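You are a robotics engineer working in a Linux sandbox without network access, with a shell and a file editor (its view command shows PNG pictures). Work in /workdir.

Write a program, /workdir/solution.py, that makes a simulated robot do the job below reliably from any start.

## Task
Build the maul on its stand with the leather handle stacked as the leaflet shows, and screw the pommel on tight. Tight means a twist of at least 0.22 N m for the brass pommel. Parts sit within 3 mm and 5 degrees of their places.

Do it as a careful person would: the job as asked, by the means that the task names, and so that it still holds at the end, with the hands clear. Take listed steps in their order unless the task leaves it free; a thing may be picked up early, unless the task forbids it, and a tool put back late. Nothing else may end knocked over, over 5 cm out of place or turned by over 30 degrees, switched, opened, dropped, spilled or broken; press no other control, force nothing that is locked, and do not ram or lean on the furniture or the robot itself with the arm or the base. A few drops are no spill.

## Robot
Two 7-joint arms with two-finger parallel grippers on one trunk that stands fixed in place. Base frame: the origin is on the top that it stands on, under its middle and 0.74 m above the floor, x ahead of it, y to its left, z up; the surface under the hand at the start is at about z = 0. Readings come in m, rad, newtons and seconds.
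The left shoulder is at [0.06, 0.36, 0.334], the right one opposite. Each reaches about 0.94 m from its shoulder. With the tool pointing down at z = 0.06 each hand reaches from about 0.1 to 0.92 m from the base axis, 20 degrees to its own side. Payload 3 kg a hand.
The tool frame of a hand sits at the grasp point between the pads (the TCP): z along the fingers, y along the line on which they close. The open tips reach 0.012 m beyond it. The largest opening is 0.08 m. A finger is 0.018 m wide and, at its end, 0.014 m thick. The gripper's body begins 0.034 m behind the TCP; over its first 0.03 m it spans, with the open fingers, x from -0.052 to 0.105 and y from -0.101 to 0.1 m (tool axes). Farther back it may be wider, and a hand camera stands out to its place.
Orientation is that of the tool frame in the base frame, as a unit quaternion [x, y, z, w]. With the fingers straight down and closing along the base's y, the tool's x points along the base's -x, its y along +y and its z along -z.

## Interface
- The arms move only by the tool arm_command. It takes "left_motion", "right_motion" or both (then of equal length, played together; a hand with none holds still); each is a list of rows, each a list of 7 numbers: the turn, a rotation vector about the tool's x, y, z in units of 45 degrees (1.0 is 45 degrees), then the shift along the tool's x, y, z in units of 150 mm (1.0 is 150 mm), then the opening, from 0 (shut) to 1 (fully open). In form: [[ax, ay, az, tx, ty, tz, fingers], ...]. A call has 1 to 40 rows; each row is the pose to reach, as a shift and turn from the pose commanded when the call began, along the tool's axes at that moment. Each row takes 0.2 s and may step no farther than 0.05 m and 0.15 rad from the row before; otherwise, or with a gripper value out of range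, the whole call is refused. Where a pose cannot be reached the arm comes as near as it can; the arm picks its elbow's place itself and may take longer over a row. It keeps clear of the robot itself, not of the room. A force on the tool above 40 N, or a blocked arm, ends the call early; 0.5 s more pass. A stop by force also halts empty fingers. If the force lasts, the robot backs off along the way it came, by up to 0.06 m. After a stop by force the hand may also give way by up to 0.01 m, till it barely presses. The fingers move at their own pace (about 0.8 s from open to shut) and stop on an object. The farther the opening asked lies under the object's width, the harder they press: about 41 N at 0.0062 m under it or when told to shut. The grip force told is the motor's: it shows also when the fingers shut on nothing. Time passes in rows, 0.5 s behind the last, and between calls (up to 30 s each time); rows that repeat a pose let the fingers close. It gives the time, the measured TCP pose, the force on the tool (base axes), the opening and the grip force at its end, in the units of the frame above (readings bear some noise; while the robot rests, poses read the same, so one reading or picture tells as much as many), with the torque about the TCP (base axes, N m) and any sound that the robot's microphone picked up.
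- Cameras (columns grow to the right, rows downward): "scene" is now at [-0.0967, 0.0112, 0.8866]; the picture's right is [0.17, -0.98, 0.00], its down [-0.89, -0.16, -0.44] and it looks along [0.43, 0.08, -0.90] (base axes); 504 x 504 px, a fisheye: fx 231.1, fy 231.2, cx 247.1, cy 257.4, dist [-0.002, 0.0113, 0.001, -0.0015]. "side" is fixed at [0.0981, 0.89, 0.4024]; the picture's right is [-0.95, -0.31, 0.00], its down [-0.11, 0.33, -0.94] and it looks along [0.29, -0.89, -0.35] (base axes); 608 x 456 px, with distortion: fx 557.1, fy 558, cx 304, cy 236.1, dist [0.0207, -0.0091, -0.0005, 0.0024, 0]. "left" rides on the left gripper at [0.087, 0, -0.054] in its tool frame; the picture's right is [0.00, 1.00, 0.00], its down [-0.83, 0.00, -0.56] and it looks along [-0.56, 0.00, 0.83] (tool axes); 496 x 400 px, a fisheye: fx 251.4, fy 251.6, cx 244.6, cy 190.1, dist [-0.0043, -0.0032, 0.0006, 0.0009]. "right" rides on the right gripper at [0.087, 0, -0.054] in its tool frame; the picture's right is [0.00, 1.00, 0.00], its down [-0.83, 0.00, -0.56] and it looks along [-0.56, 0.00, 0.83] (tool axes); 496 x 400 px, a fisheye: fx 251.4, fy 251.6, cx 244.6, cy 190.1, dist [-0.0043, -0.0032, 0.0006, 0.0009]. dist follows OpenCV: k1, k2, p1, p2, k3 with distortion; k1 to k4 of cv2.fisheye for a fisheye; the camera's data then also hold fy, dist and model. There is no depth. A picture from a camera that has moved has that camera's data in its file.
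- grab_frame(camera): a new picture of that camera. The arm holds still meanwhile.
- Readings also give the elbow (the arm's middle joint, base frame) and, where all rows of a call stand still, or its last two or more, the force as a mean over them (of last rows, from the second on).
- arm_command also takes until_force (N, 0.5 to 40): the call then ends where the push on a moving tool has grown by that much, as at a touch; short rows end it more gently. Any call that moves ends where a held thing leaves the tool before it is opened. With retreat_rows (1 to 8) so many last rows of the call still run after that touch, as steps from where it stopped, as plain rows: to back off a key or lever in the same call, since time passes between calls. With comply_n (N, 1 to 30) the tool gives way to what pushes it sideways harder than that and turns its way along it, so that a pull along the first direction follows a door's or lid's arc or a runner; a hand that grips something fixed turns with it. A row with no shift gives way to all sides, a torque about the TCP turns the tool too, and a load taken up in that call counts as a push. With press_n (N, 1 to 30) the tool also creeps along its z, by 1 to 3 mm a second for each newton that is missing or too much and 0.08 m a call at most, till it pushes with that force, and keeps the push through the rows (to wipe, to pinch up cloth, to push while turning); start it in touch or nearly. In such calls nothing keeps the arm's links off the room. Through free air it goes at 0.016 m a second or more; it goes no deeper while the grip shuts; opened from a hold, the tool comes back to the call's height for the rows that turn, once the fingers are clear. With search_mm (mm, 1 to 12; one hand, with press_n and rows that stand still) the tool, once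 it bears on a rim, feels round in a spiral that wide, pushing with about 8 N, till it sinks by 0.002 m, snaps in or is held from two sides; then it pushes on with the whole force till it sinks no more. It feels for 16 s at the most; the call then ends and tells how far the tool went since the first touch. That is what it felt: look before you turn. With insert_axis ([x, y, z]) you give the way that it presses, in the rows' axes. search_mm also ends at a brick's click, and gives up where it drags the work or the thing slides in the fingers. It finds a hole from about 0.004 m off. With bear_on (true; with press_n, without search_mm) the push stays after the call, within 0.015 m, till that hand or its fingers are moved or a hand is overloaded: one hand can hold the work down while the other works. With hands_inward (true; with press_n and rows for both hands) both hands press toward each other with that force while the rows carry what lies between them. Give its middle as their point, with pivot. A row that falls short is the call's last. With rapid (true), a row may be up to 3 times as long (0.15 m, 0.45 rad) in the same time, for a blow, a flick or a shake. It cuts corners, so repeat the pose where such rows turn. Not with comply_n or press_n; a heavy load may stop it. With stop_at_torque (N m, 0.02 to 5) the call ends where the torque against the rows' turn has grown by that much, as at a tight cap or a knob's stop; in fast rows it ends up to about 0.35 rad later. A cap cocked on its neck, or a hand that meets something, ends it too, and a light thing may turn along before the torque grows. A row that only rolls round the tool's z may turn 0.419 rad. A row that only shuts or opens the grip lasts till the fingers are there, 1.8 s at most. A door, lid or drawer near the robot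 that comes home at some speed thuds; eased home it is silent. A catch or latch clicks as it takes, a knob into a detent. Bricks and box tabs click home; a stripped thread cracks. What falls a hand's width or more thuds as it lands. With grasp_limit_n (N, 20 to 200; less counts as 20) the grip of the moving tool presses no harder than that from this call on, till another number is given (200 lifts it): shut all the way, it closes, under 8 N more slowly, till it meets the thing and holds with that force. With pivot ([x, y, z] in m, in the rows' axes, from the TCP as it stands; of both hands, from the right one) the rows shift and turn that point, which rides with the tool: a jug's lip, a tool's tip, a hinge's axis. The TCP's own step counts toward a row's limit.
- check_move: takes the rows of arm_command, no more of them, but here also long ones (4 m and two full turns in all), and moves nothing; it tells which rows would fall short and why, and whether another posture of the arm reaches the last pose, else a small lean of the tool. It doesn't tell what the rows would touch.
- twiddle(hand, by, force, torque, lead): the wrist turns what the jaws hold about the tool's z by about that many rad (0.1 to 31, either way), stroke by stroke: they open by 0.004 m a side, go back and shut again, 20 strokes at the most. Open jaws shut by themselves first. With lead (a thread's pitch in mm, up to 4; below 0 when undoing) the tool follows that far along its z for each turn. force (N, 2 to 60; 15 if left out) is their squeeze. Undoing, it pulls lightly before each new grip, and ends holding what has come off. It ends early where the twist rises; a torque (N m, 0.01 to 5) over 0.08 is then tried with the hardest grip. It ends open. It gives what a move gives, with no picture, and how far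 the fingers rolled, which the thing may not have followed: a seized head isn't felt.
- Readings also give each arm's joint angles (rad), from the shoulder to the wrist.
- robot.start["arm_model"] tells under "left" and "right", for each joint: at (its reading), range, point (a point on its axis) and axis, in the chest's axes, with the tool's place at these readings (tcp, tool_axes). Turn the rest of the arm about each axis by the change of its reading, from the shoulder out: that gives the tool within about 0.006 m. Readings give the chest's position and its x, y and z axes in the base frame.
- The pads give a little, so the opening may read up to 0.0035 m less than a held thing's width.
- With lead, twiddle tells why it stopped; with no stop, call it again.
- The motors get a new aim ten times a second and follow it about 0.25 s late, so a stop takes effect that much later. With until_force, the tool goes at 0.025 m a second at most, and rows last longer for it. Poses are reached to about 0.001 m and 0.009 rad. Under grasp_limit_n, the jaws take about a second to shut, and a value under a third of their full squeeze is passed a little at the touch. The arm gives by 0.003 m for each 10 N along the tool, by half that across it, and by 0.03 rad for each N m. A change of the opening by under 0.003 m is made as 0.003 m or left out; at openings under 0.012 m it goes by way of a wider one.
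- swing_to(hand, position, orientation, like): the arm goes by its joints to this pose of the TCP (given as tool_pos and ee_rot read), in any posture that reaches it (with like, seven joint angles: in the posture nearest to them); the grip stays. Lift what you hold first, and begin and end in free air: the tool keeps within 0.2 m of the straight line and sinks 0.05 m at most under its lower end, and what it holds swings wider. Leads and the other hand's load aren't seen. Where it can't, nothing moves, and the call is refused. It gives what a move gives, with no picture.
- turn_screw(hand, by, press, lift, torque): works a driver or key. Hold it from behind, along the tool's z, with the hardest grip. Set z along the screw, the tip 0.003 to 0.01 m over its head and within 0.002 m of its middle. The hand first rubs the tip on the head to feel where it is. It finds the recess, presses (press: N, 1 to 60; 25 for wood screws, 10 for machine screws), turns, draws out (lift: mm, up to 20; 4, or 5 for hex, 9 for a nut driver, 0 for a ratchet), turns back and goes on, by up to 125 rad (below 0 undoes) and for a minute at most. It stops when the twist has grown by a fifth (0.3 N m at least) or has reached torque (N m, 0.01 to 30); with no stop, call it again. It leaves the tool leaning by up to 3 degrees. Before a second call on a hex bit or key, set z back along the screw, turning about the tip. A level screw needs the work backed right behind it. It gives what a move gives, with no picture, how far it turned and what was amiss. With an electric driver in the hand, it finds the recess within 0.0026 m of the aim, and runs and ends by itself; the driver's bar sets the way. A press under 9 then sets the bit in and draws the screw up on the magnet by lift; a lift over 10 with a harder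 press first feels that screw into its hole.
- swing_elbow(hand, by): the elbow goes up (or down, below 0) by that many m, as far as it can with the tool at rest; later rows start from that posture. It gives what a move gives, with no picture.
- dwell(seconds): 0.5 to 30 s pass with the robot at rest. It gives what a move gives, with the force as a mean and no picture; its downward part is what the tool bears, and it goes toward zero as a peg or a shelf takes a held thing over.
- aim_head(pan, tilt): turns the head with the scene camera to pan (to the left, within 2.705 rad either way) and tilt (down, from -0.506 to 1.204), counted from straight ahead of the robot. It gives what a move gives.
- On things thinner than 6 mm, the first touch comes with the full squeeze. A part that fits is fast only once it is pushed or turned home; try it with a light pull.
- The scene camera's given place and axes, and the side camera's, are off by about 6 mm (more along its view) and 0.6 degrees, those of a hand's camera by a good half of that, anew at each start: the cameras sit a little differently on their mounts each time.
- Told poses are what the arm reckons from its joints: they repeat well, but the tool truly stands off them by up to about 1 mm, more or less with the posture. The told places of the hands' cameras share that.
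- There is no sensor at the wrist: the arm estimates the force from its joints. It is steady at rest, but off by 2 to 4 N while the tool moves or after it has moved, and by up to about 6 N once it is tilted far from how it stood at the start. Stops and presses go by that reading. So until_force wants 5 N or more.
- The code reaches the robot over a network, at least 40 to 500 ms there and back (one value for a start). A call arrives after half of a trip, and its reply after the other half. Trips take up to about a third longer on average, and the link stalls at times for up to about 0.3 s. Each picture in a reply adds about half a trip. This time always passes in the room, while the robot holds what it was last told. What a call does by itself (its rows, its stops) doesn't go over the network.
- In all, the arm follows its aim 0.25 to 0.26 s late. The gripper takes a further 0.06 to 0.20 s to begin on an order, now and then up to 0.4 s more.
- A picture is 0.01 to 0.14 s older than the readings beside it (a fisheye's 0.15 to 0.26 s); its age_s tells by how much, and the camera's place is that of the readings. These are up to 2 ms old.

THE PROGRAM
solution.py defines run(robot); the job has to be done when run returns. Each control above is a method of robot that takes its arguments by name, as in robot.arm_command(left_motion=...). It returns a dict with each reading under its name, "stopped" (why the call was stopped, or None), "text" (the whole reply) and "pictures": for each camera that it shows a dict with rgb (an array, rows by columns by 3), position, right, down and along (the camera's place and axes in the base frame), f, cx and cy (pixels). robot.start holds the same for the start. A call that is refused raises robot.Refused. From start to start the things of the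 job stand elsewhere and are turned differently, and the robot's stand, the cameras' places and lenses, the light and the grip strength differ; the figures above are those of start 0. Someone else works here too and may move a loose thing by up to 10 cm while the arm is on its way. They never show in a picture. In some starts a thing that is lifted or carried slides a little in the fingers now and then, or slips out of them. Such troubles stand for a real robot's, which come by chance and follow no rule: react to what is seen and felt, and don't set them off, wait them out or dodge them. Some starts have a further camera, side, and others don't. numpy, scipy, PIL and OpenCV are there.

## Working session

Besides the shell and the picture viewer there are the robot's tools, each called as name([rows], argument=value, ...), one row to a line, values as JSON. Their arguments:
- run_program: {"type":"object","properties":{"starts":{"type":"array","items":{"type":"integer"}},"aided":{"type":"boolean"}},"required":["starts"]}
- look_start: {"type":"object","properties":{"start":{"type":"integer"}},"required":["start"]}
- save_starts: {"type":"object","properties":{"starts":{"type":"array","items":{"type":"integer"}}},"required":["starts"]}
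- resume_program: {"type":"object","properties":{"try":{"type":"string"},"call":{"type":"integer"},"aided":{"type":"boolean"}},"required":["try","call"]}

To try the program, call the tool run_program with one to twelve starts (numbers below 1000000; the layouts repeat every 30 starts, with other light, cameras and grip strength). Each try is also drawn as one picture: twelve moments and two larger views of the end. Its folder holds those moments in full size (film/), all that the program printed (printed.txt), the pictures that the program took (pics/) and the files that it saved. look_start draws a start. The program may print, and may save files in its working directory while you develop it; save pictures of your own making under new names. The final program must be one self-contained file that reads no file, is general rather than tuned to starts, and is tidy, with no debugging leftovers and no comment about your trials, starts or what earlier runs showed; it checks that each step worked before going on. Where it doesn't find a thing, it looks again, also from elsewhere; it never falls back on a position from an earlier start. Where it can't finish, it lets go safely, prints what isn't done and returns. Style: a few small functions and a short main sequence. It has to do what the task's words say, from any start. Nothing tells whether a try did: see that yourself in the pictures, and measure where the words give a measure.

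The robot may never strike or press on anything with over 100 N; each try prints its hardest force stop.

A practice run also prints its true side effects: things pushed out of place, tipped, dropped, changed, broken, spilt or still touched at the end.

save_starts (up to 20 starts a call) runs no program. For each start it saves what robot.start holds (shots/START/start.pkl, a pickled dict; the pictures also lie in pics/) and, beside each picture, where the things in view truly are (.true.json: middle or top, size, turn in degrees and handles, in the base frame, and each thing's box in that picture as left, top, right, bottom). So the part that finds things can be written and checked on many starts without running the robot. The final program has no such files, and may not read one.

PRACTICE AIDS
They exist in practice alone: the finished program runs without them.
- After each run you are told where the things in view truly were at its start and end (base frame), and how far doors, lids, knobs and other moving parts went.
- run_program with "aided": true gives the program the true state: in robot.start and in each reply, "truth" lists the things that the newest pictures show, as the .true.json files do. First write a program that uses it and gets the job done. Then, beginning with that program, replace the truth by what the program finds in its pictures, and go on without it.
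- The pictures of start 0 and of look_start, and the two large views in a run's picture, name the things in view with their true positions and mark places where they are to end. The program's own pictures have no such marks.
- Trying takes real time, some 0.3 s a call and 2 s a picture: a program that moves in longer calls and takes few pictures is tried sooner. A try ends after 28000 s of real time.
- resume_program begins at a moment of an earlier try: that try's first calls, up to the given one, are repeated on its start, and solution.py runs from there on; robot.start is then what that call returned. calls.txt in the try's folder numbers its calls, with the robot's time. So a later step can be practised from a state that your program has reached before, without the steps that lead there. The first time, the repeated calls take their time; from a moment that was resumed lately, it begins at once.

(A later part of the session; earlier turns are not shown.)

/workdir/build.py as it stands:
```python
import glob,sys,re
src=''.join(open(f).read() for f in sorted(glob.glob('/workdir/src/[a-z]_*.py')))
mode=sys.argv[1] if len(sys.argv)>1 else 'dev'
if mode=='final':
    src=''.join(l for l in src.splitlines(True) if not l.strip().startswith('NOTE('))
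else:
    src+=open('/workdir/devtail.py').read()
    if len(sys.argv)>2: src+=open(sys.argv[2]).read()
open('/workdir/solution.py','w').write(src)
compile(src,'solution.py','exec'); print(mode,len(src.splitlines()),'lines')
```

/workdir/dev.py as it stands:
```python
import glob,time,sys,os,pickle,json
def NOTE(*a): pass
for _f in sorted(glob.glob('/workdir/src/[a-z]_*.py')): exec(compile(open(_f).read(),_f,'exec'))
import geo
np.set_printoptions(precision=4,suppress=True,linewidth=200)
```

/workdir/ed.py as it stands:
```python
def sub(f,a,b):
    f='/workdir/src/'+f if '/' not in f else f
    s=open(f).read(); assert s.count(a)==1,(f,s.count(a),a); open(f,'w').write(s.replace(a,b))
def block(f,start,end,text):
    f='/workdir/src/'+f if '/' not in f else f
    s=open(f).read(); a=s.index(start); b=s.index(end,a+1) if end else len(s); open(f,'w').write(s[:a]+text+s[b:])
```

```bash
cd /workdir && cat src/g_shop.py src/h_hold.py
```

```text
# ---------------------------------------------------------------- the bench and what is on it

LEAFLET = ['rod', 'head', 'bolster', 'black disc', 'turquoise spacer', 'tan disc', 'natural disc', 'red spacer', 'tan disc',
           'red spacer', 'natural disc', 'tan disc', 'turquoise spacer', 'black disc', 'washer', 'pommel']
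SOCKET, RIM, TIP, PITCH = 0.018, 0.025, 0.225, 0.0015


class Shop:
    """The robot, and what it knows of the bench."""

    def __init__(self, robot):
        self.robot, self.readings = robot, dict(robot.start)
        self.room = find_room(robot)
        self.arms = self.left, self.right = Arm(self, 'left'), Arm(self, 'right')
        self.maul, self.level, self.built, self.screwed = Thing('stand', np.zeros(3)), SOCKET, [], 0.0
        self.loose, self.surveyed, self.heights, self.bare, self.unrest = [], False, None, None, 0

    def call(self, name, **arguments):
        try:
            reply = getattr(self.robot, name)(**arguments)
        except self.robot.Refused as refusal:
            raise Blocked(str(refusal)) from None
        self.readings.update(reply)
        for arm in self.arms:
            if arm.held and arm.read('width') < 0.6 * arm.held.width:
                kind, arm.held = arm.held.kind, None
                raise Trouble(f'the {kind} slipped out of the fingers')
        return reply

    def posts(self, but=None):
        """Upright cylinders that hold all things on the bench."""
        x, y, _ = self.maul.p
        maul = [(x, y, 0.06, RIM), (x, y, 0.028, self.level), (x, y, 0.006, TIP if self.built else RIM)]
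        if not self.surveyed:
            return np.array([(0.35, 0.0, 1.0, TIP)])
        return np.concatenate([thing.posts() for thing in self.loose if thing is not but] + [maul] * (but is not self.maul) + [np.zeros((0, 4))])

    def cells(self, points):
        """Where points lie in the maps of the bench."""
        cells = ((points[..., :2] - self.room.grid(0.0)[0, 0, :2]) / CELL).round().astype(int).clip(0, np.subtract(self.heights.shape, 1))
        return cells[..., 0], cells[..., 1]

    def ground(self, points):
        return self.heights[self.cells(points)]

    def add(self, kind):
        """Note that a part has come to rest on the maul."""
        prisms = [(radius, self.level + low, self.level + high, sides) for radius, low, high, sides in KINDS[kind][1]]
        self.maul = replace(self.maul, extra=(*self.maul.extra, *prisms))
        self.level = prisms[0 if kind == 'rod' else -1][2]
        self.built.append(kind)

    def chart(self, views):
        """Map the heights of the boards and the stand, and how far the bare mat reaches round each place."""
        grid = self.room.grid(BOARD)
        shares = colour_maps(views, self.room, grid)[0]
        self.heights = np.zeros(grid.shape[:2], np.float32)
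        for colour, height, area in (('wood', BOARD, 2500), ('blue', RIM, 1000)):
            patches = cv2.morphologyEx((shares[colour] > 0.5).astype(np.uint8), cv2.MORPH_OPEN, np.ones((3, 3)))
            for edge in cv2.findContours(patches, cv2.RETR_EXTERNAL, cv2.CHAIN_APPROX_SIMPLE)[0]:
                if cv2.contourArea(edge) > area:
                    cv2.fillConvexPoly(self.heights, cv2.convexHull(edge), height)
        self.heights = cv2.dilate(self.heights, np.ones((3, 3)))
        bare = cv2.morphologyEx((shares['mat'] > 0.5).astype(np.uint8), cv2.MORPH_CLOSE, np.ones((4, 4)))
        self.bare = CELL * cv2.distanceTransform(bare, cv2.DIST_L2, 3)

    def take_stock(self, views):
        """Find the stand and the parts that are still loose."""
        stands = sightings(views, self.room, ['blue'])['blue']
        if not stands:
            raise Trouble('the stand is not in view')
        self.maul = fit(self, views, replace(self.maul, p=stands[0][1]))
        views = [view.behind(self.maul.balls()) for view in views] if self.built else views
        self.chart(views)
        wanted = LEAFLET[len(self.built):]
        self.loose = []
        for colour, found in sightings(views, self.room, {KINDS[kind][0] for kind in wanted}).items():
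            kinds = [kind for kind in wanted if KINDS[kind][0] == colour]
            found = [(score, point) for score, point in found if not self.built or norm((point - self.maul.p)[:2]) > 0.05][:len(kinds) + 1]
            fits = [{kind: fit(self, views, Thing(kind, point)) for kind in set(kinds)} for _, point in found]
            merit = [{kind: thing.score + 0.3 * score for kind, thing in one.items()} for one, (score, _) in zip(fits, found)]
            slots = kinds + [None] * (len(found) - len(kinds))
            chosen = max(permutations(slots, len(found)), key=lambda order: sum(m.get(kind, 0) for m, kind in zip(merit, order)))
            self.loose += [replace(one[kind], score=m[kind]) for one, m, kind in zip(fits, merit, chosen) if kind]
        self.surveyed = True


def raise_hands(shop):
    """Draw the hands straight up from the work, and bring the arms to rest."""
    for arm in shop.arms:
        if arm.p[2] < TIP + 0.05:
            arm.move(np.r_[arm.p[:2], TIP + 0.06])
    for arm in shop.arms:
        arm.swing(arm.rest)


def survey(shop, offset=0.0):
    """Look the whole bench over with the hands' cameras; gives each arm's pictures."""
    left, right = shop.room.left, shop.room.right
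    aims = {shop.left: [(0.5, left - 0.22), (0.3, left - 0.13), (0.3, left - 0.42)],
            shop.right: [(0.33, right + 0.22), (0.17, -0.14), (0.4, right + 0.48)]}
    shop.surveyed = False
    views = {arm: [arm.look_at(np.r_[point + offset * RANDOM.normal(size=2), 0.0], 0.39) for point in aims[arm]] for arm in shop.arms}
    shop.take_stock(sum(views.values(), []))
    return views


def calibrate(shop, arm, views):
    """Find how a hand's camera sits on its mount, from the stand seen from several sides; gives the pictures put right."""
    sign = np.sign(arm.shoulder[1])
    close = [arm.look_at(shop.maul.p + RIM * UP, 0.18, (-sign * yaw, lean)) for yaw, lean in ((1.5, 0.0), (0.5, 0.75), (-0.7, 0.0), (0.3, -0.15))]
    stand, used = shop.maul, close + views

    def model(x):
        return [view.mounted(x[6:]) for view in used], *moved(stand.p, stand.R, x)
    x = adjust(model, stand.shape, np.array([.004, .004, .001, 0, 0, .05] + [.003] * 3 + [.006] * 3), (9, 7, 5, 3, 2, 1.5, 1.5))
    used, p, R = model(x)
    scores = [support([view], stand.shape, p, R)[0] for view in used[:len(close)]]
    NOTE('calib', arm.side, x * 1e3, scores)
    if min(scores) < 0.4:
        raise Trouble('the pictures of the stand do not agree')
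    arm.mount += x[6:]
    return used[len(close):]


def prepare(shop):
    views = survey(shop)
    views = sum((calibrate(shop, arm, views[arm]) for arm in shop.arms[::-1]), [])
    shop.room = trace_room(views)
    shop.take_stock(views)


# ---------------------------------------------------------------- picking up and setting down

LEANS = np.radians([0, 15, 30, 40, 48, 55, 62, 70])
DEPTHS = {'rod': 0.018, 'head': 0.008, 'pommel': 0.002}
HOVER, PLAY, HEEL = 0.05, 0.014, np.array([-0.0515, 0, -0.044])


def finger_ends(width, p, R):
    """Points on the finger tips, shut on that width and opened from it."""
    across = width / 2 + np.linspace(0, PLAY / 2 + 0.014, 4)
    points = np.meshgrid(np.linspace(-0.009, 0.009, 5), np.r_[across, -across], (0.012, 0.006, 0.0), 0.0)
    return placed(np.reshape(points, (4, -1)).T, p, R)[..., :3]


def top_grips(thing):
    """Tool poses that take a standing thing from above, and their costs."""
    yaws, leans = pairs(YAWS, LEANS)
    back = (0.012 * np.sin(leans) - 0.009 * np.cos(leans)).clip(0)[:, None] * circle(yaws) @ thing.R.T
    cost = (14 if thing.kind == 'pommel' else 1.5) * leans ** 2
    return thing.top - DEPTHS.get(thing.kind, -0.001) * thing.axis + back, thing.R @ tool(yaws, leans), cost


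def side_grips(rod):
    """Tool poses that take the lying rod by its shaft so that it can be stood up, or by its foot's rim or faces; and their costs."""
    frame = turn(2, np.arctan2(rod.axis[1], rod.axis[0])) @ turn(1, rod.tilt)
    if rod.taken_by == 'faces':
        leans, flips = pairs(np.radians([0, 15, -15, 30, -30]), (np.pi / 2, -np.pi / 2))
        R = frame @ turn(2, leans) @ turn(1, np.pi / 2) @ turn(2, flips)
        return rod.p + 0.0045 * rod.axis - 0.019 * R[..., 2], R, leans ** 2
    if rod.taken_by == 'rim':
        along, leans = pairs([0.0045], np.radians([90, 105, 120, 135, 150, -75, -90, -105, -120]))
    else:
        along, leans = np.array([(s, np.radians(lean)) for s in (0.07, 0.085, 0.1, 0.12) for lean in (80, 87, -66, -75) if lean > 0 or s > 0.09]).T
    return rod.p + along[:, None] * rod.axis, frame @ tool(np.pi * (leans > 0), leans), 15 * along


def lies_low(shop, thing):
    """Whether a thin part lies flat on the bench, so that the finger tips have to touch that."""
    return not thing.lies and thing.tilt < 0.1 and thing.top[2] - shop.ground(thing.p) < 0.0065


def grips(shop, thing):
    """The grips on a thing, raised till the hand clears the bench: poses and costs."""
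    p, R, cost = side_grips(thing) if thing.lies else top_grips(thing)
    way = UP if thing.lies else thing.axis
    gap, least = (0.0004, 0.0) if lies_low(shop, thing) else (0.002, 0.0035)
    ends = finger_ends(thing.width, p, R)
    lowest = np.concatenate([ends, (p + R @ HEEL)[:, None]], 1)
    lift = (shop.ground(lowest) + gap - lowest[..., 2]).max(-1).clip(0) / way[2]
    rim = thing.height if thing.kind == 'rod' else thing.shape[0][2]
    hold = (0.011 if thing.lies else rim - ((ends - thing.p) @ way).min(-1)) - lift
    good = hold > least
    return (p + lift[:, None] * way)[good], R[good], (cost + 300 * (0.01 - hold).clip(0))[good]


def plan_pick(shop, thing):
    """The better placed arm, its ranked postures for a first look at a thing, and the poses over each grip."""
    p, R, cost = grips(shop, thing)
    hover, plans = p - HOVER * R[..., 2], []
    for arm in sorted(shop.arms, key=lambda arm: norm(arm.shoulder - thing.p)):
        aside = hover + 0.03 * UP + 0.055 * unit((arm.shoulder + (0.35, 0, 0) - thing.p) * (1, 1, 0))
        choices = arm.choose(aside, R, [hover - aside, p - aside], shop.posts(thing), fingers(thing.width + PLAY),
                             cost + 1.5 * len(plans), 0.0 if thing.lies and shop.unrest < 2 else -0.005)
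        plans.append((choices[0][0] if choices else np.inf, arm, choices))
        if plans[0][0] < 1.5:
            break
    return *min(plans, key=lambda plan: plan[0])[1:], hover, R


def approach(shop, thing):
    """Bring a hand over a thing; gives the arm and two pictures from different places."""
    for thing.taken_by in ROD_WIDTHS:
        arm, choices, hover, R = plan_pick(shop, thing)
        if choices or not thing.lies:
            break
    k = arm.take_up(choices)
    views = [arm.look()]
    arm.opening = min(thing.width + 0.04, 0.08)
    arm.reach(hover[k], R[k])
    return arm, [arm.look()] + views


def recognise(shop, thing, views):
    """Bring a loose thing's pose up to date from close pictures, the newest first; tells whether they agree on it."""
    def agreement(guess):
        return min(support([view], guess.shape, guess.p, guess.R)[0] for view in views)
    if thing.lies:
        points, guess = [], best_shift(views, thing, 0.006, 0.001)
        guesses = [refine(views, guess, [.003, .003, .002, .03, .03, .03], reaches=(8, 6, 4, 3, 2))]
    else:
        others = np.array([other.p for other in [shop.maul, *shop.loose] if other is not thing])
        points = [point for _, point in sightings(views[:1], shop.room, [thing.colour], thing.p[:2], 0.16)[thing.colour]]
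        points = sorted((point for point in points if norm((others - point)[:, :2]).min() > 0.025), key=lambda point: norm(point - thing.p))[:1]
        guesses = [fit(shop, views, replace(thing, p=point)) for point in [thing.p if thing.kind == 'rod' else thing.top, *points]]
    seen = max(guesses, key=agreement)
    agreed = agreement(seen) > 0.3
    NOTE('seen', thing.kind, seen, views, thing, agreement(seen))
    if not agreed and not points:
        raise Trouble(f'the {thing.kind} is not where it was')
    seen = seen if agreed else fit(shop, views[:1], replace(thing, p=points[0]))
    thing.p, thing.R = seen.p, seen.R
    return agreed


def lift_out(shop, arm, thing):
    """Lift what the hand has gripped; a lying rod is drawn back from the rack and the wall as well."""
    over = max(thing.top[1] - shop.room.left, thing.top[0] - shop.room.far + 0.06, 0) * thing.lies
    back = -over * unit(thing.axis * (1, 1, 0))
    for shift in (0.3 * back - 0.03 * arm.R[:, 2], 0.06 * UP, 0.7 * back):
        if shift.any():
            arm.move(arm.p + shift, step=0.015)


def pick(shop, thing):
    """Take a loose thing and lift it; gives the arm that holds it."""
    for _ in range(4):
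        arm, views = approach(shop, thing)
        if not recognise(shop, thing, views):
            continue
        p, R, cost = grips(shop, thing)
        spin = angle_between(R, arm.R)
        near = np.nonzero((spin < 0.3) & (norm(p - HOVER * R[..., 2] - arm.p) < 0.025))[0]
        ahead = 0.03 * R[near, :, 2]
        choices = arm.choose(p[near] - ahead, R[near], [ahead], shop.posts(thing), fingers(thing.width + PLAY), (cost + 3 * spin)[near], -0.007, True)
        if choices:
            break
    else:
        raise Trouble(f'no grip on the {thing.kind}')
    p, R = p[near[choices[0][1]]], R[near[choices[0][1]]]
    arm.opening = thing.width + PLAY
    arm.reach(p - 0.03 * R[:, 2], R)
    arm.reach(p, R, step=0.005, until_force=8)
    if lies_low(shop, thing):
        arm.move(p - 0.002 * UP, step=0.001, until_force=5)
    width = arm.grip(0.0)
    if not -0.0055 < width - thing.width < 0.003:
        arm.grip(min(max(width, thing.width) + PLAY, 0.08))
        raise Trouble(f'the fingers did not get the {thing.kind}')
    arm.held = thing.within(arm.p, arm.R)
    arm.held.p[1] = 0
    shop.loose.remove(thing)
    lift_out(shop, arm, thing)
    return arm


def carrying(held, p, R):
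    """The tool poses that give a held thing these poses."""
    R = R @ held.R.T
    return p - R @ held.p, R


def resting_places(shop, arm, tilt):
    """Tool poses that leave the held thing on a free spot of the mat, upright or lying, where it is easy to take again."""
    spots = shop.room.grid(0.0)[::15, ::15]
    spots = spots[(shop.bare[shop.cells(spots)] > 0.04) & shop.room.holds(spots, 0.07)]
    spots, yaws = pairs(spots[::len(spots) // 50 + 1], YAWS[::2])
    upward = (arm.R @ arm.held.R)[2] if tilt else (-1, 0)
    R = turn(2, yaws) @ turn(1, tilt) @ turn(2, np.pi - np.arctan2(upward[1], upward[0]))
    p = spots + 0.022 * np.sin(tilt) * UP
    body = placed(Thing(arm.held.kind, np.zeros(3)).balls(), p, R)
    hand = placed(np.array([[-0.11 * np.sin(tilt), 0, 0.07 if tilt else 0.2, 0.1]]), p, R)
    spare = np.minimum.reduce([gap for part in (body, hand) for gap in (shop.room.gap(part), post_gap(part, np.r_[shop.posts(), TRUNK]))])
    shoulder = (arm.shoulder - spots) * (1, 1, 0)
    cost = 25 * (0.07 - spare).clip(0) + 15 * (0.35 - norm(shoulder)).clip(0) - (R[..., 2] * unit(shoulder)).sum(-1)
    cost += 150 * (0.035 - shop.bare[shop.cells(body)].min(-1)).clip(0)
    return *carrying(arm.held, p[spare > 0.015], R[spare > 0.015]), cost[spare > 0.015]


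def set_down(shop, arm):
    """Leave what a hand holds on the mat: lying if it is held by the foot, else upright."""
    held = arm.held
    p, R, cost = resting_places(shop, arm, np.radians(95) * (held.taken_by != 'shaft'))
    p[:, 2] += (0.002 - finger_ends(held.width, p, R)[..., 2].min(-1)).clip(0)
    away = 0.03 * UP - 0.05 * R[..., 2]
    k = arm.take_up(arm.choose(p + 0.06 * UP, R, [-0.06 * UP, away - 0.06 * UP], hand=fingers(held.width + PLAY), cost=cost))
    arm.reach(p[k] + 0.02 * UP, R[k])
    arm.move(p[k] - 0.008 * UP, step=0.002, until_force=6)
    shop.loose.append(held.out_of(p[k], R[k]))
    arm.grip(min(held.width + 0.03, 0.08))
    arm.move(arm.p + away[k], step=0.015)


def fetch(shop, kind):
    """Get a part of that kind into a hand from above, standing it up first if it lies."""
    for _ in range(4):
        things = [thing for thing in shop.loose if thing.kind == kind]
        if not things:
            raise Trouble(f'no {kind} in view')
        thing = best(things)
        arm = pick(shop, thing)
        if not thing.lies:
            return arm
        set_down(shop, arm)
    raise Trouble(f'the {kind} does not stand')
```

```bash
cd /workdir && cat src/i_build.py src/z_main.py; cat devtail.py; cat dry.py
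```

```text
# ---------------------------------------------------------------- building

def in_hand(arm, view):
    """The held part as a picture shows it: where it was gripped, unless it has slid down or tipped between the pads."""
    held = arm.held.out_of(arm.p, arm.R)
    across = unit(np.cross(arm.R[:, 1], held.axis))
    axes = np.c_[across, np.cross(held.axis, across), held.axis]
    pivot, give = min((arm.p - held.p) @ held.axis, held.height), min(0.0015 / held.height, 0.09)
    shifts = np.mgrid[-2.1:2.2:0.7, -2:2.1:0.5, -11:2.1:1].reshape(3, -1).T / 1000
    guesses = []
    for tip in range(-4, 5):
        p, R = moved(held.p, held.R, np.array([0, 0, 0, 0, give * tip, 0]), axes, pivot)
        doubts = abs(shifts) @ (8, 4, 3) + 0.01 * abs(tip)
        scores = support([view], held.shape, p, R, shifts @ axes.T) - doubts
        k = scores.argmax()
        guesses.append((replace(held, p=p + axes @ shifts[k], R=R, score=scores[k]), doubts[k]))
    guesses = sorted(guesses, key=lambda guess: -guess[0].score)[:3]
    fits = [(refine([view], guess, [.0005, .0005, .0005, .3 * give, .3 * give, .03], axes, pivot), doubt) for guess, doubt in guesses]
    seen = max(fits, key=lambda one: one[0].score - one[1])[0]
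    if seen.kind != 'rod':
        seen.p = seen.p + axes @ (axes.T @ (held.top - seen.top) * (0.5, 1, 0))
    return seen


def measure(shop, arm):
    """From one picture, bring up to date how the part sits in the fingers and where the maul stands."""
    view = arm.look()
    held = in_hand(arm, view)
    view = view.behind(held.balls())
    maul = refine([view], best_shift([view], shop.maul, 0.006, 0.001), [.002, .002, 0, 0, 0, .02 * (not shop.built)])
    NOTE('measure', arm, view, held, maul)
    NOTE('prior', arm.held.out_of(arm.p, arm.R))
    if min(held.score, maul.score) < 0.27:
        raise Trouble(f'the {held.kind} or the stand is not where it should be')
    arm.held, shop.maul = held.within(arm.p, arm.R), maul


def upright(shop, arm):
    """The turn of the held part that is nearest to its present one and fits the stand."""
    R = shop.maul.R @ turn(2, np.radians(np.arange(0, 360, 60 if arm.held.kind == 'rod' else 1)))
    return R[angle_between(R, arm.R @ arm.held.R).argmin()]


def present(shop, arm, mouth, depth):
    """Hold the part a little over and beyond the place where it goes on, so that the camera sees both."""
    held = arm.held
    turns = shop.maul.R @ turn(2, YAWS[::4] if held.kind == 'rod' else YAWS)
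    p, R = carrying(held, shop.maul.p + (mouth + 0.015) * UP, turns)
    aside = -(held.radius + 0.028) * unit(R[..., 0] * (1, 1, 0))
    arm.take_up(arm.choose(p + aside, R, [-aside, -aside - (depth + 0.015) * UP], shop.posts(shop.maul), fingers(held.width + PLAY)))


def drop_height(shop, arm):
    """How low the held part's underside may go, for the fingers and the palm to stay clear."""
    p, R = carrying(arm.held, np.zeros(3), np.eye(3))
    if arm.held.kind in ('rod', 'pommel'):
        return shop.level - 0.002 * (arm.held.kind == 'rod')
    return max(shop.level + 0.0015 - min(finger_ends(arm.held.width, p, R)[:, 2].min(), 0), TIP - 0.025 - p[2])


def put_on(shop, arm):
    """Lower the held part into the socket or onto the rod, feeling round if it meets the rim."""
    mouth, step, sunk = (TIP, 0.0025, 0.004) if shop.built else (RIM, 0.0012, 0.002)
    for _ in range(2):
        present(shop, arm, mouth, mouth - drop_height(shop, arm))
        measure(shop, arm)
        p, R = carrying(arm.held, shop.maul.p, upright(shop, arm))
        arm.reach(p + (mouth + 0.015) * UP, R)
        rim = mouth
        for shift in [0.0, *(step * circle(np.arange(6) * np.pi / 3)), 0.0]:
            arm.move(p + shift + (mouth + 0.006) * UP, R)
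            arm.move(p + shift + drop_height(shop, arm) * UP, R, step=0.002, until_force=6)
            NOTE('lowered', arm.held.kind, (arm.p - p) * 1e3, arm.read('contact_force'))
            rim = max(rim, arm.p[2] - p[2])
            if arm.p[2] - p[2] < rim - sunk:
                return
        arm.reach(p + (mouth + 0.015) * UP, R)
    raise Trouble(f'the {arm.held.kind} does not go on')


def sits_right(shop, view, kind):
    """Whether the rod stands down in the socket, or the top of the stack has this part's colour rather than the last one's."""
    if kind == 'rod':
        down, up = [best_shift([view], Thing(kind, shop.maul.p + z * UP, shop.maul.R), 0.002, 0.0005) for z in (SOCKET, RIM)]
        NOTE('seat', view, down, up)
        return down.score > max(up.score, 0.27)
    part = Thing(kind, shop.maul.p + shop.level * UP)
    points = part.p + part.shape[0][2] * UP + 0.7 * part.radius * circle(np.arange(60))
    gaps = dict(zip(COLOURS, colour_gaps(view, np.median(view.colours(points[view.shows(points)]), 0))))
    NOTE('top', kind, view, gaps[part.colour], gaps[KINDS[shop.built[-1]][0]], min(gaps, key=gaps.get))
    return gaps[part.colour] < gaps[KINDS[shop.built[-1]][0]]


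def build_on(shop, kind):
    """Fetch the next part and put it on the maul."""
    arm = fetch(shop, kind)
    put_on(shop, arm)
    arm.grip(min(arm.held.width + 0.02, 0.08))
    arm.reach(np.r_[arm.p[:2], TIP + 0.05])
    if not sits_right(shop, arm.look(), kind) and not sits_right(shop, arm.look_at(shop.maul.p + TIP * UP, 0.15), kind):
        raise Trouble(f'the {kind} is not on the stack')
    shop.add(kind)


def grip_pommel(shop):
    """Put the better placed hand round the pommel from straight above, aiming by its camera."""
    R, p = tool(YAWS), shop.maul.p + (TIP + 0.06) * UP
    plans = [(arm.choose(np.tile(p, (len(R), 1)), R, [-0.06 * UP], shop.posts(shop.maul)), arm) for arm in shop.arms]
    choices, arm = min(plans, key=lambda plan: plan[0][0][0] if plan[0] else np.inf)
    R = R[arm.take_up(choices)]
    arm.grip(0.05)
    views = [arm.look()]
    arm.reach(p - 0.025 * UP, R)
    views.append(arm.look())
    guesses = [best_shift(views, Thing('pommel', shop.maul.p + (TIP - depth) * UP), 0.004, 0.0005) for depth in (0.003, 0.006, 0.009, 0.012)]
    pommel = refine(views, best(guesses), [.002, .002, .002, .03, .03, 0])
    NOTE('pommel', views, pommel)
    if pommel.score < 0.3:
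        raise Trouble('the pommel is not on the rod')
    arm.reach(pommel.top - 0.002 * UP, R, step=0.004, until_force=8)
    return arm


def roll(arm, angle, **options):
    """Turn the hand about the rod till its last joint stands at that angle; shut fingers follow the thread down.

    Gives how far it turned, and whether the twist stopped it."""
    lead, before = PITCH / (2 * np.pi) * (arm.opening == 0), arm.q[6]
    angle -= before * arm.sign[6]
    parts = np.linspace(0, angle, int(abs(angle) / 0.4) + 2)[1:]
    rows = [[0, 0, part / (np.pi / 4), 0, 0, part * lead / 0.15, arm.opening / 0.08] for part in parts]
    reply = arm.shop.call('arm_command', **{f'{arm.side}_motion': rows}, **options)
    return abs(arm.q[6] - before), 'torque' in (reply['stopped'] or '')


def tighten(shop):
    """Run the pommel down its thread, till it has stopped the hand three times running with more than the twist asked for."""
    arm, stops = grip_pommel(shop), 0
    for _ in range(16):
        roll(arm, -2.2)
        if not 0.03 < arm.grip(0.0) < 0.039:
            raise Trouble('the fingers did not get the pommel')
        turned, stopped = roll(arm, 2.2, stop_at_torque=float(np.clip(0.012 * arm.read('grasp_force'), 0.27, 0.42)))
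        NOTE('stroke', turned, stopped, arm.read('grasp_force'), arm.p)
        arm.grip(0.046)
        shop.screwed, stops = shop.screwed + turned, (stops + 1) * stopped
        if stops == 3 and shop.screwed < 12:
            raise Trouble('the pommel binds on its thread')
        if stops == 3:
            return
    raise Trouble('the pommel does not come tight')


# ---------------------------------------------------------------- the job

def let_go(shop):
    """Set down whatever a hand still holds, and take the hands away."""
    for arm in shop.arms:
        if arm.held:
            arm.move(arm.p + 0.04 * UP)
            set_down(shop, arm)
        elif arm.opening < 0.02:
            arm.grip(0.05)
    raise_hands(shop)


def persist(shop, step, *arguments):
    """Do a step; if it fails, clear the hands, look at the bench anew and try again."""
    for attempt in range(4):
        shop.unrest = attempt
        try:
            if attempt:
                let_go(shop)
                survey(shop, 0.02 * (attempt - 1))
            return step(shop, *arguments)
        except Trouble as trouble:
            print(f'{trouble}; trying again' if attempt < 3 else trouble)
    raise Trouble('giving up')


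def run(robot):
    shop = None
    try:
        shop = Shop(robot)
        persist(shop, prepare)
        for kind in LEAFLET:
            persist(shop, build_on, kind)
        persist(shop, tighten)
        print('The maul is built and its pommel is tight.')
    except Trouble as trouble:
        left = LEAFLET[len(shop.built):] if shop else LEAFLET
        print(f'{trouble}. Not done:', ', '.join([*left, 'tightening the pommel']))
    try:
        if shop:
            let_go(shop)
    except Trouble as trouble:
        print(trouble)


# ======== dev only
import sys, os, pickle, time, traceback
sys.path.insert(0, '/workdir')
from rec import Rec
np.set_printoptions(precision=4, suppress=True, linewidth=200)
REC, SHOP = None, None
_print = print


def print(*a):
    REC.note('PRINT', *a)
    _print(REC._k, *a)


def _truth(thing):
    word = {'rod': 'rod', 'head': 'head', 'stand': 'stand', 'bolster': 'bolster', 'washer': 'washer', 'pommel': 'pommel'}.get(thing.kind, thing.kind.split()[0])
    mid = thing.p + thing.axis * (thing.height / 2 if thing.kind != 'stand' else 0.0125)
    c = [np.array(t['centre']) - mid for t in REC.things if word in t['name']]
    return min(c, key=norm) * 1e3 if c else None


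def _crop(v, th, label):
    pts, n = contour(v, th.shape, th.p, th.R); uv = v.project(th.p + pts @ th.R.T)
    if len(uv): c = (uv.min(0) + uv.max(0)) / 2; size = max(np.ptp(uv, axis=0).max() * 0.7, 20)
    else: c = v.project(th.p); size = 40
    k = 150 / size; M = np.array([[-k, 0, 150 + k * c[0]], [0, -k, 150 + k * c[1]]])
    im = cv2.warpAffine(v.picture['rgb'], M, (300, 300), flags=cv2.INTER_CUBIC)
    for u in uv: cv2.circle(im, tuple(((M @ [*u, 1]) * 16).astype(int).tolist()), 14, (255, 0, 255), -1, cv2.LINE_AA, 4)
    for i, l in enumerate(label.split('\n')): cv2.putText(im, l, (3, 13 + 14 * i), 0, 0.42, (255, 255, 0), 1)
    return im


def NOTE(tag, *a):
    try:
        views = [v for x in a for v in (x if isinstance(x, list) else [x]) if isinstance(v, View)]
        things = [x for x in a if isinstance(x, Thing)]
        txt = []
        for x in a:
            if isinstance(x, Thing):
                e = _truth(x)
                txt.append('[%s p%s tilt%.1f sc%.2f%s]' % (x.kind, x.p, np.degrees(x.tilt), x.score, '' if e is None else ' err%s' % e.round(1)))
            elif isinstance(x, Arm): txt.append(x.side)
            elif isinstance(x, View) or isinstance(x, list) and x and isinstance(x[0], View): pass
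            else: txt.append(str(np.round(x, 3) if isinstance(x, (np.ndarray, float, list)) else x))
        REC.note('   NOTE', REC._k, tag, *txt)
        os.makedirs('crops', exist_ok=True)
        for i, th in enumerate(things[:1] if tag == 'seen' else things):
            for j, v in enumerate(views):
                e = _truth(th)
                lab = '%d %s %s\nsc%.2f tilt%.0f\n%s' % (REC._k, tag, th.kind, th.score, np.degrees(th.tilt), '' if e is None else e.round(1))
                cv2.imwrite('crops/%03d_%s_%d%d.png' % (REC._k, tag, i, j), _crop(v, th, lab)[..., ::-1])
    except Exception:
        REC.note('NOTE failed', traceback.format_exc())


def _snapshot(shop):
    os.makedirs('state', exist_ok=True)
    d = lambda t: None if t is None else dict(t.__dict__)
    pickle.dump(dict(room=shop.room.__dict__, maul=d(shop.maul), level=shop.level, built=shop.built, loose=[d(t) for t in shop.loose], surveyed=shop.surveyed,
                     heights=shop.heights, bare=shop.bare, arms=[(a.opening, d(a.held), a.mount) for a in shop.arms]), open('state/%03d.pkl' % REC._k, 'wb'))


_persist = persist


def persist(shop, step, *arguments):
    REC.note('STEP', REC._k, step.__name__, *arguments)
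    _snapshot(shop)
    return _persist(shop, step, *arguments)


_run = run


def run(robot):
    global REC
    REC = Rec(robot, 1000, 1900)
    try:
        _run(REC)
    except Exception:
        print(traceback.format_exc())
    _print('calls', REC._k, 'real %.0f' % (time.time() - REC._t0), 'cpu %.0f' % time.process_time())
import dev
from data import *
M=pickle.load(open('mounts.pkl','rb'))
class Fake:
    class Refused(Exception): pass
    def __init__(s,st): s.start=st; s.swings=0; s.w=0.03
    def state(s,arm,q):
        p,R=arm.frames(q)[-1]; return {arm.side+'_joint angles':q,arm.side+'_tool_pos':p,arm.side+'_ee_rot':Rotation.from_matrix(R).as_quat(),'stopped':None}
    def swing_to(s,hand,like,**k): s.swings+=1; return s.state(getattr(s.shop,hand),np.array(like))
    def arm_command(s,**k):
        side='left' if 'left_motion' in k else 'right'; arm=getattr(s.shop,side); r=np.array(k[side+'_motion'][-1])
        p=arm.p+arm.R@r[3:6]*0.15; R=arm.R@Rotation.from_rotvec(r[:3]*np.pi/4).as_matrix()
        q=arm.follow(arm.follow(arm.q,p,R)[-1],p,R)[-1]
        if arm.slack(q)<0.005: print('   !limit',sys._getframe(3).f_code.co_name,q.round(1))
        return {**s.state(arm,q),side+'_width':max(r[6]*0.08,s.w)}
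LATEST={num(r)%30:os.path.basename(r) for r in sorted(glob.glob('/workdir/runs/019_*')+glob.glob('/workdir/runs/02[3-9]_*'))}
LATEST[26]='011_start26'
RUNS=[LATEST[k] for k in sorted(LATEST)]
def setup(run):
    f=Fake(geo.start(num(run)%30)); S=f.shop=Shop(f); st=sorted(glob.glob(f'/workdir/runs/{run}/state/*.pkl'))
    mounts=dict(zip(('left','right'),[a[2] for a in pickle.load(open(st[1],'rb'))['arms']])) if st else {s:M[run,s] for s in('left','right')}
    V=[view(d,mounts[d['side']]) for d in recs(run)[:6]]
    S.room=trace_room(V); S.take_stock(V); return f,S
def cached(run):
    fn=f'/tmp/stock2_{run}.pkl'
    f=Fake(geo.start(num(run)%30)); S=f.shop=Shop(f)
    if not os.path.exists(fn):
        _,S0=setup(run); pickle.dump((S0.maul.__dict__,[t.__dict__ for t in S0.loose],S0.heights,S0.bare,S0.room.__dict__),open(fn,'wb'))
    m,l,S.heights,S.bare,r=pickle.load(open(fn,'rb')); S.room=Room(**r); S.maul=Thing(**m); S.loose=[Thing(**t) for t in l]; S.surveyed=True
    return f,S
if __name__=='__main__':
  dev.NOTE=lambda t,*a:t=='guard' and print('   !guard',sys._getframe(2).f_code.co_name,a[0],a[1].round(3)[[0,-1]])
  dev.Arm.look=lambda s:None; dev.recognise=lambda shop,th,v:setattr(shop.robot,'w',th.width) or True; dev.measure=lambda *a:None; dev.sits_right=lambda *a:True
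  for run in RUNS:
    if len(sys.argv)>1 and str(num(run)%30) not in sys.argv[1:]: continue
    t0=time.time(); f,S=cached(run); print(num(run)%30,end=' '); raise_hands(S); out=[]
    op=dev.pick
    def pk(shop,th):
        f.w=th.width; a=op(shop,th); l=np.degrees(np.arccos(np.clip(-a.held.R[2,2],-1,1))); (l>45 or th.kind=='rod' or a.shoulder[1]*th.p[1]<0) and out.append('%s%s%d'%(th.kind[:3],a.side[0].upper(),l)); return a
    dev.pick=pk
    for k in LEAFLET:
        try: build_on(S,k)
        except Trouble as e:
            import traceback; out.append('FAIL %s: %s %s'%(k,e,[x.name for x in traceback.extract_tb(e.__traceback__)][-2])); c=[t for t in S.loose if t.kind==k]; c and S.loose.remove(best(c)); S.add(k)
            for a in S.arms: a.held=None
            raise_hands(S)
    dev.pick=op
    print(' '.join(out),'swings',f.swings,'%.0fs'%(time.time()-t0))
```

```bash
cd /workdir && python - <<'E'
from ed import *
sub('h_hold.py',"LEANS = np.radians([0, 15, 30, 40, 48, 55, 62, 70])","LEANS = np.radians([0, 15, 30, 40, 48, 55, 62, 70, 78, 86])")
E
(python dry.py 28 29 16 &  python dry.py 17 24 15; wait) 2>&1 | tail -30
```

```text
16    !limit lift_out [ 1.8  1.  -1.6  3.   1.4  0.9  0.3]
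rodL120 rodR87 rodR14 blaL47 turL47 tanL61 tanR55 natR61 blaR47 swings 64 13s
28 rodL14 tanR48 turL47 blaR77 wasR47 swings 56 8s
29 rodL14 turL47 tanR47 swings 56 8s
15 rodL29 blaR47 turL47 tanR48 tanL47 wasR47 swings 54 8s
17    !limit lift_out [ 1.7  1.3 -1.4  2.7 -2.2 -0.6  1. ]
rodL149 rodL134 rodR87 rodL39 turL48 tanR48 natL47 swings 79 14s
24    !limit lift_out [ 0.  -0.2 -0.3  3.  -0.3  0.3  1.6]
rodL104 rodR80 rodR14 turL47 blaR69 swings 59 8s
```

```bash
cd /workdir && python build.py dev
```

```text
dev 1346 lines
```

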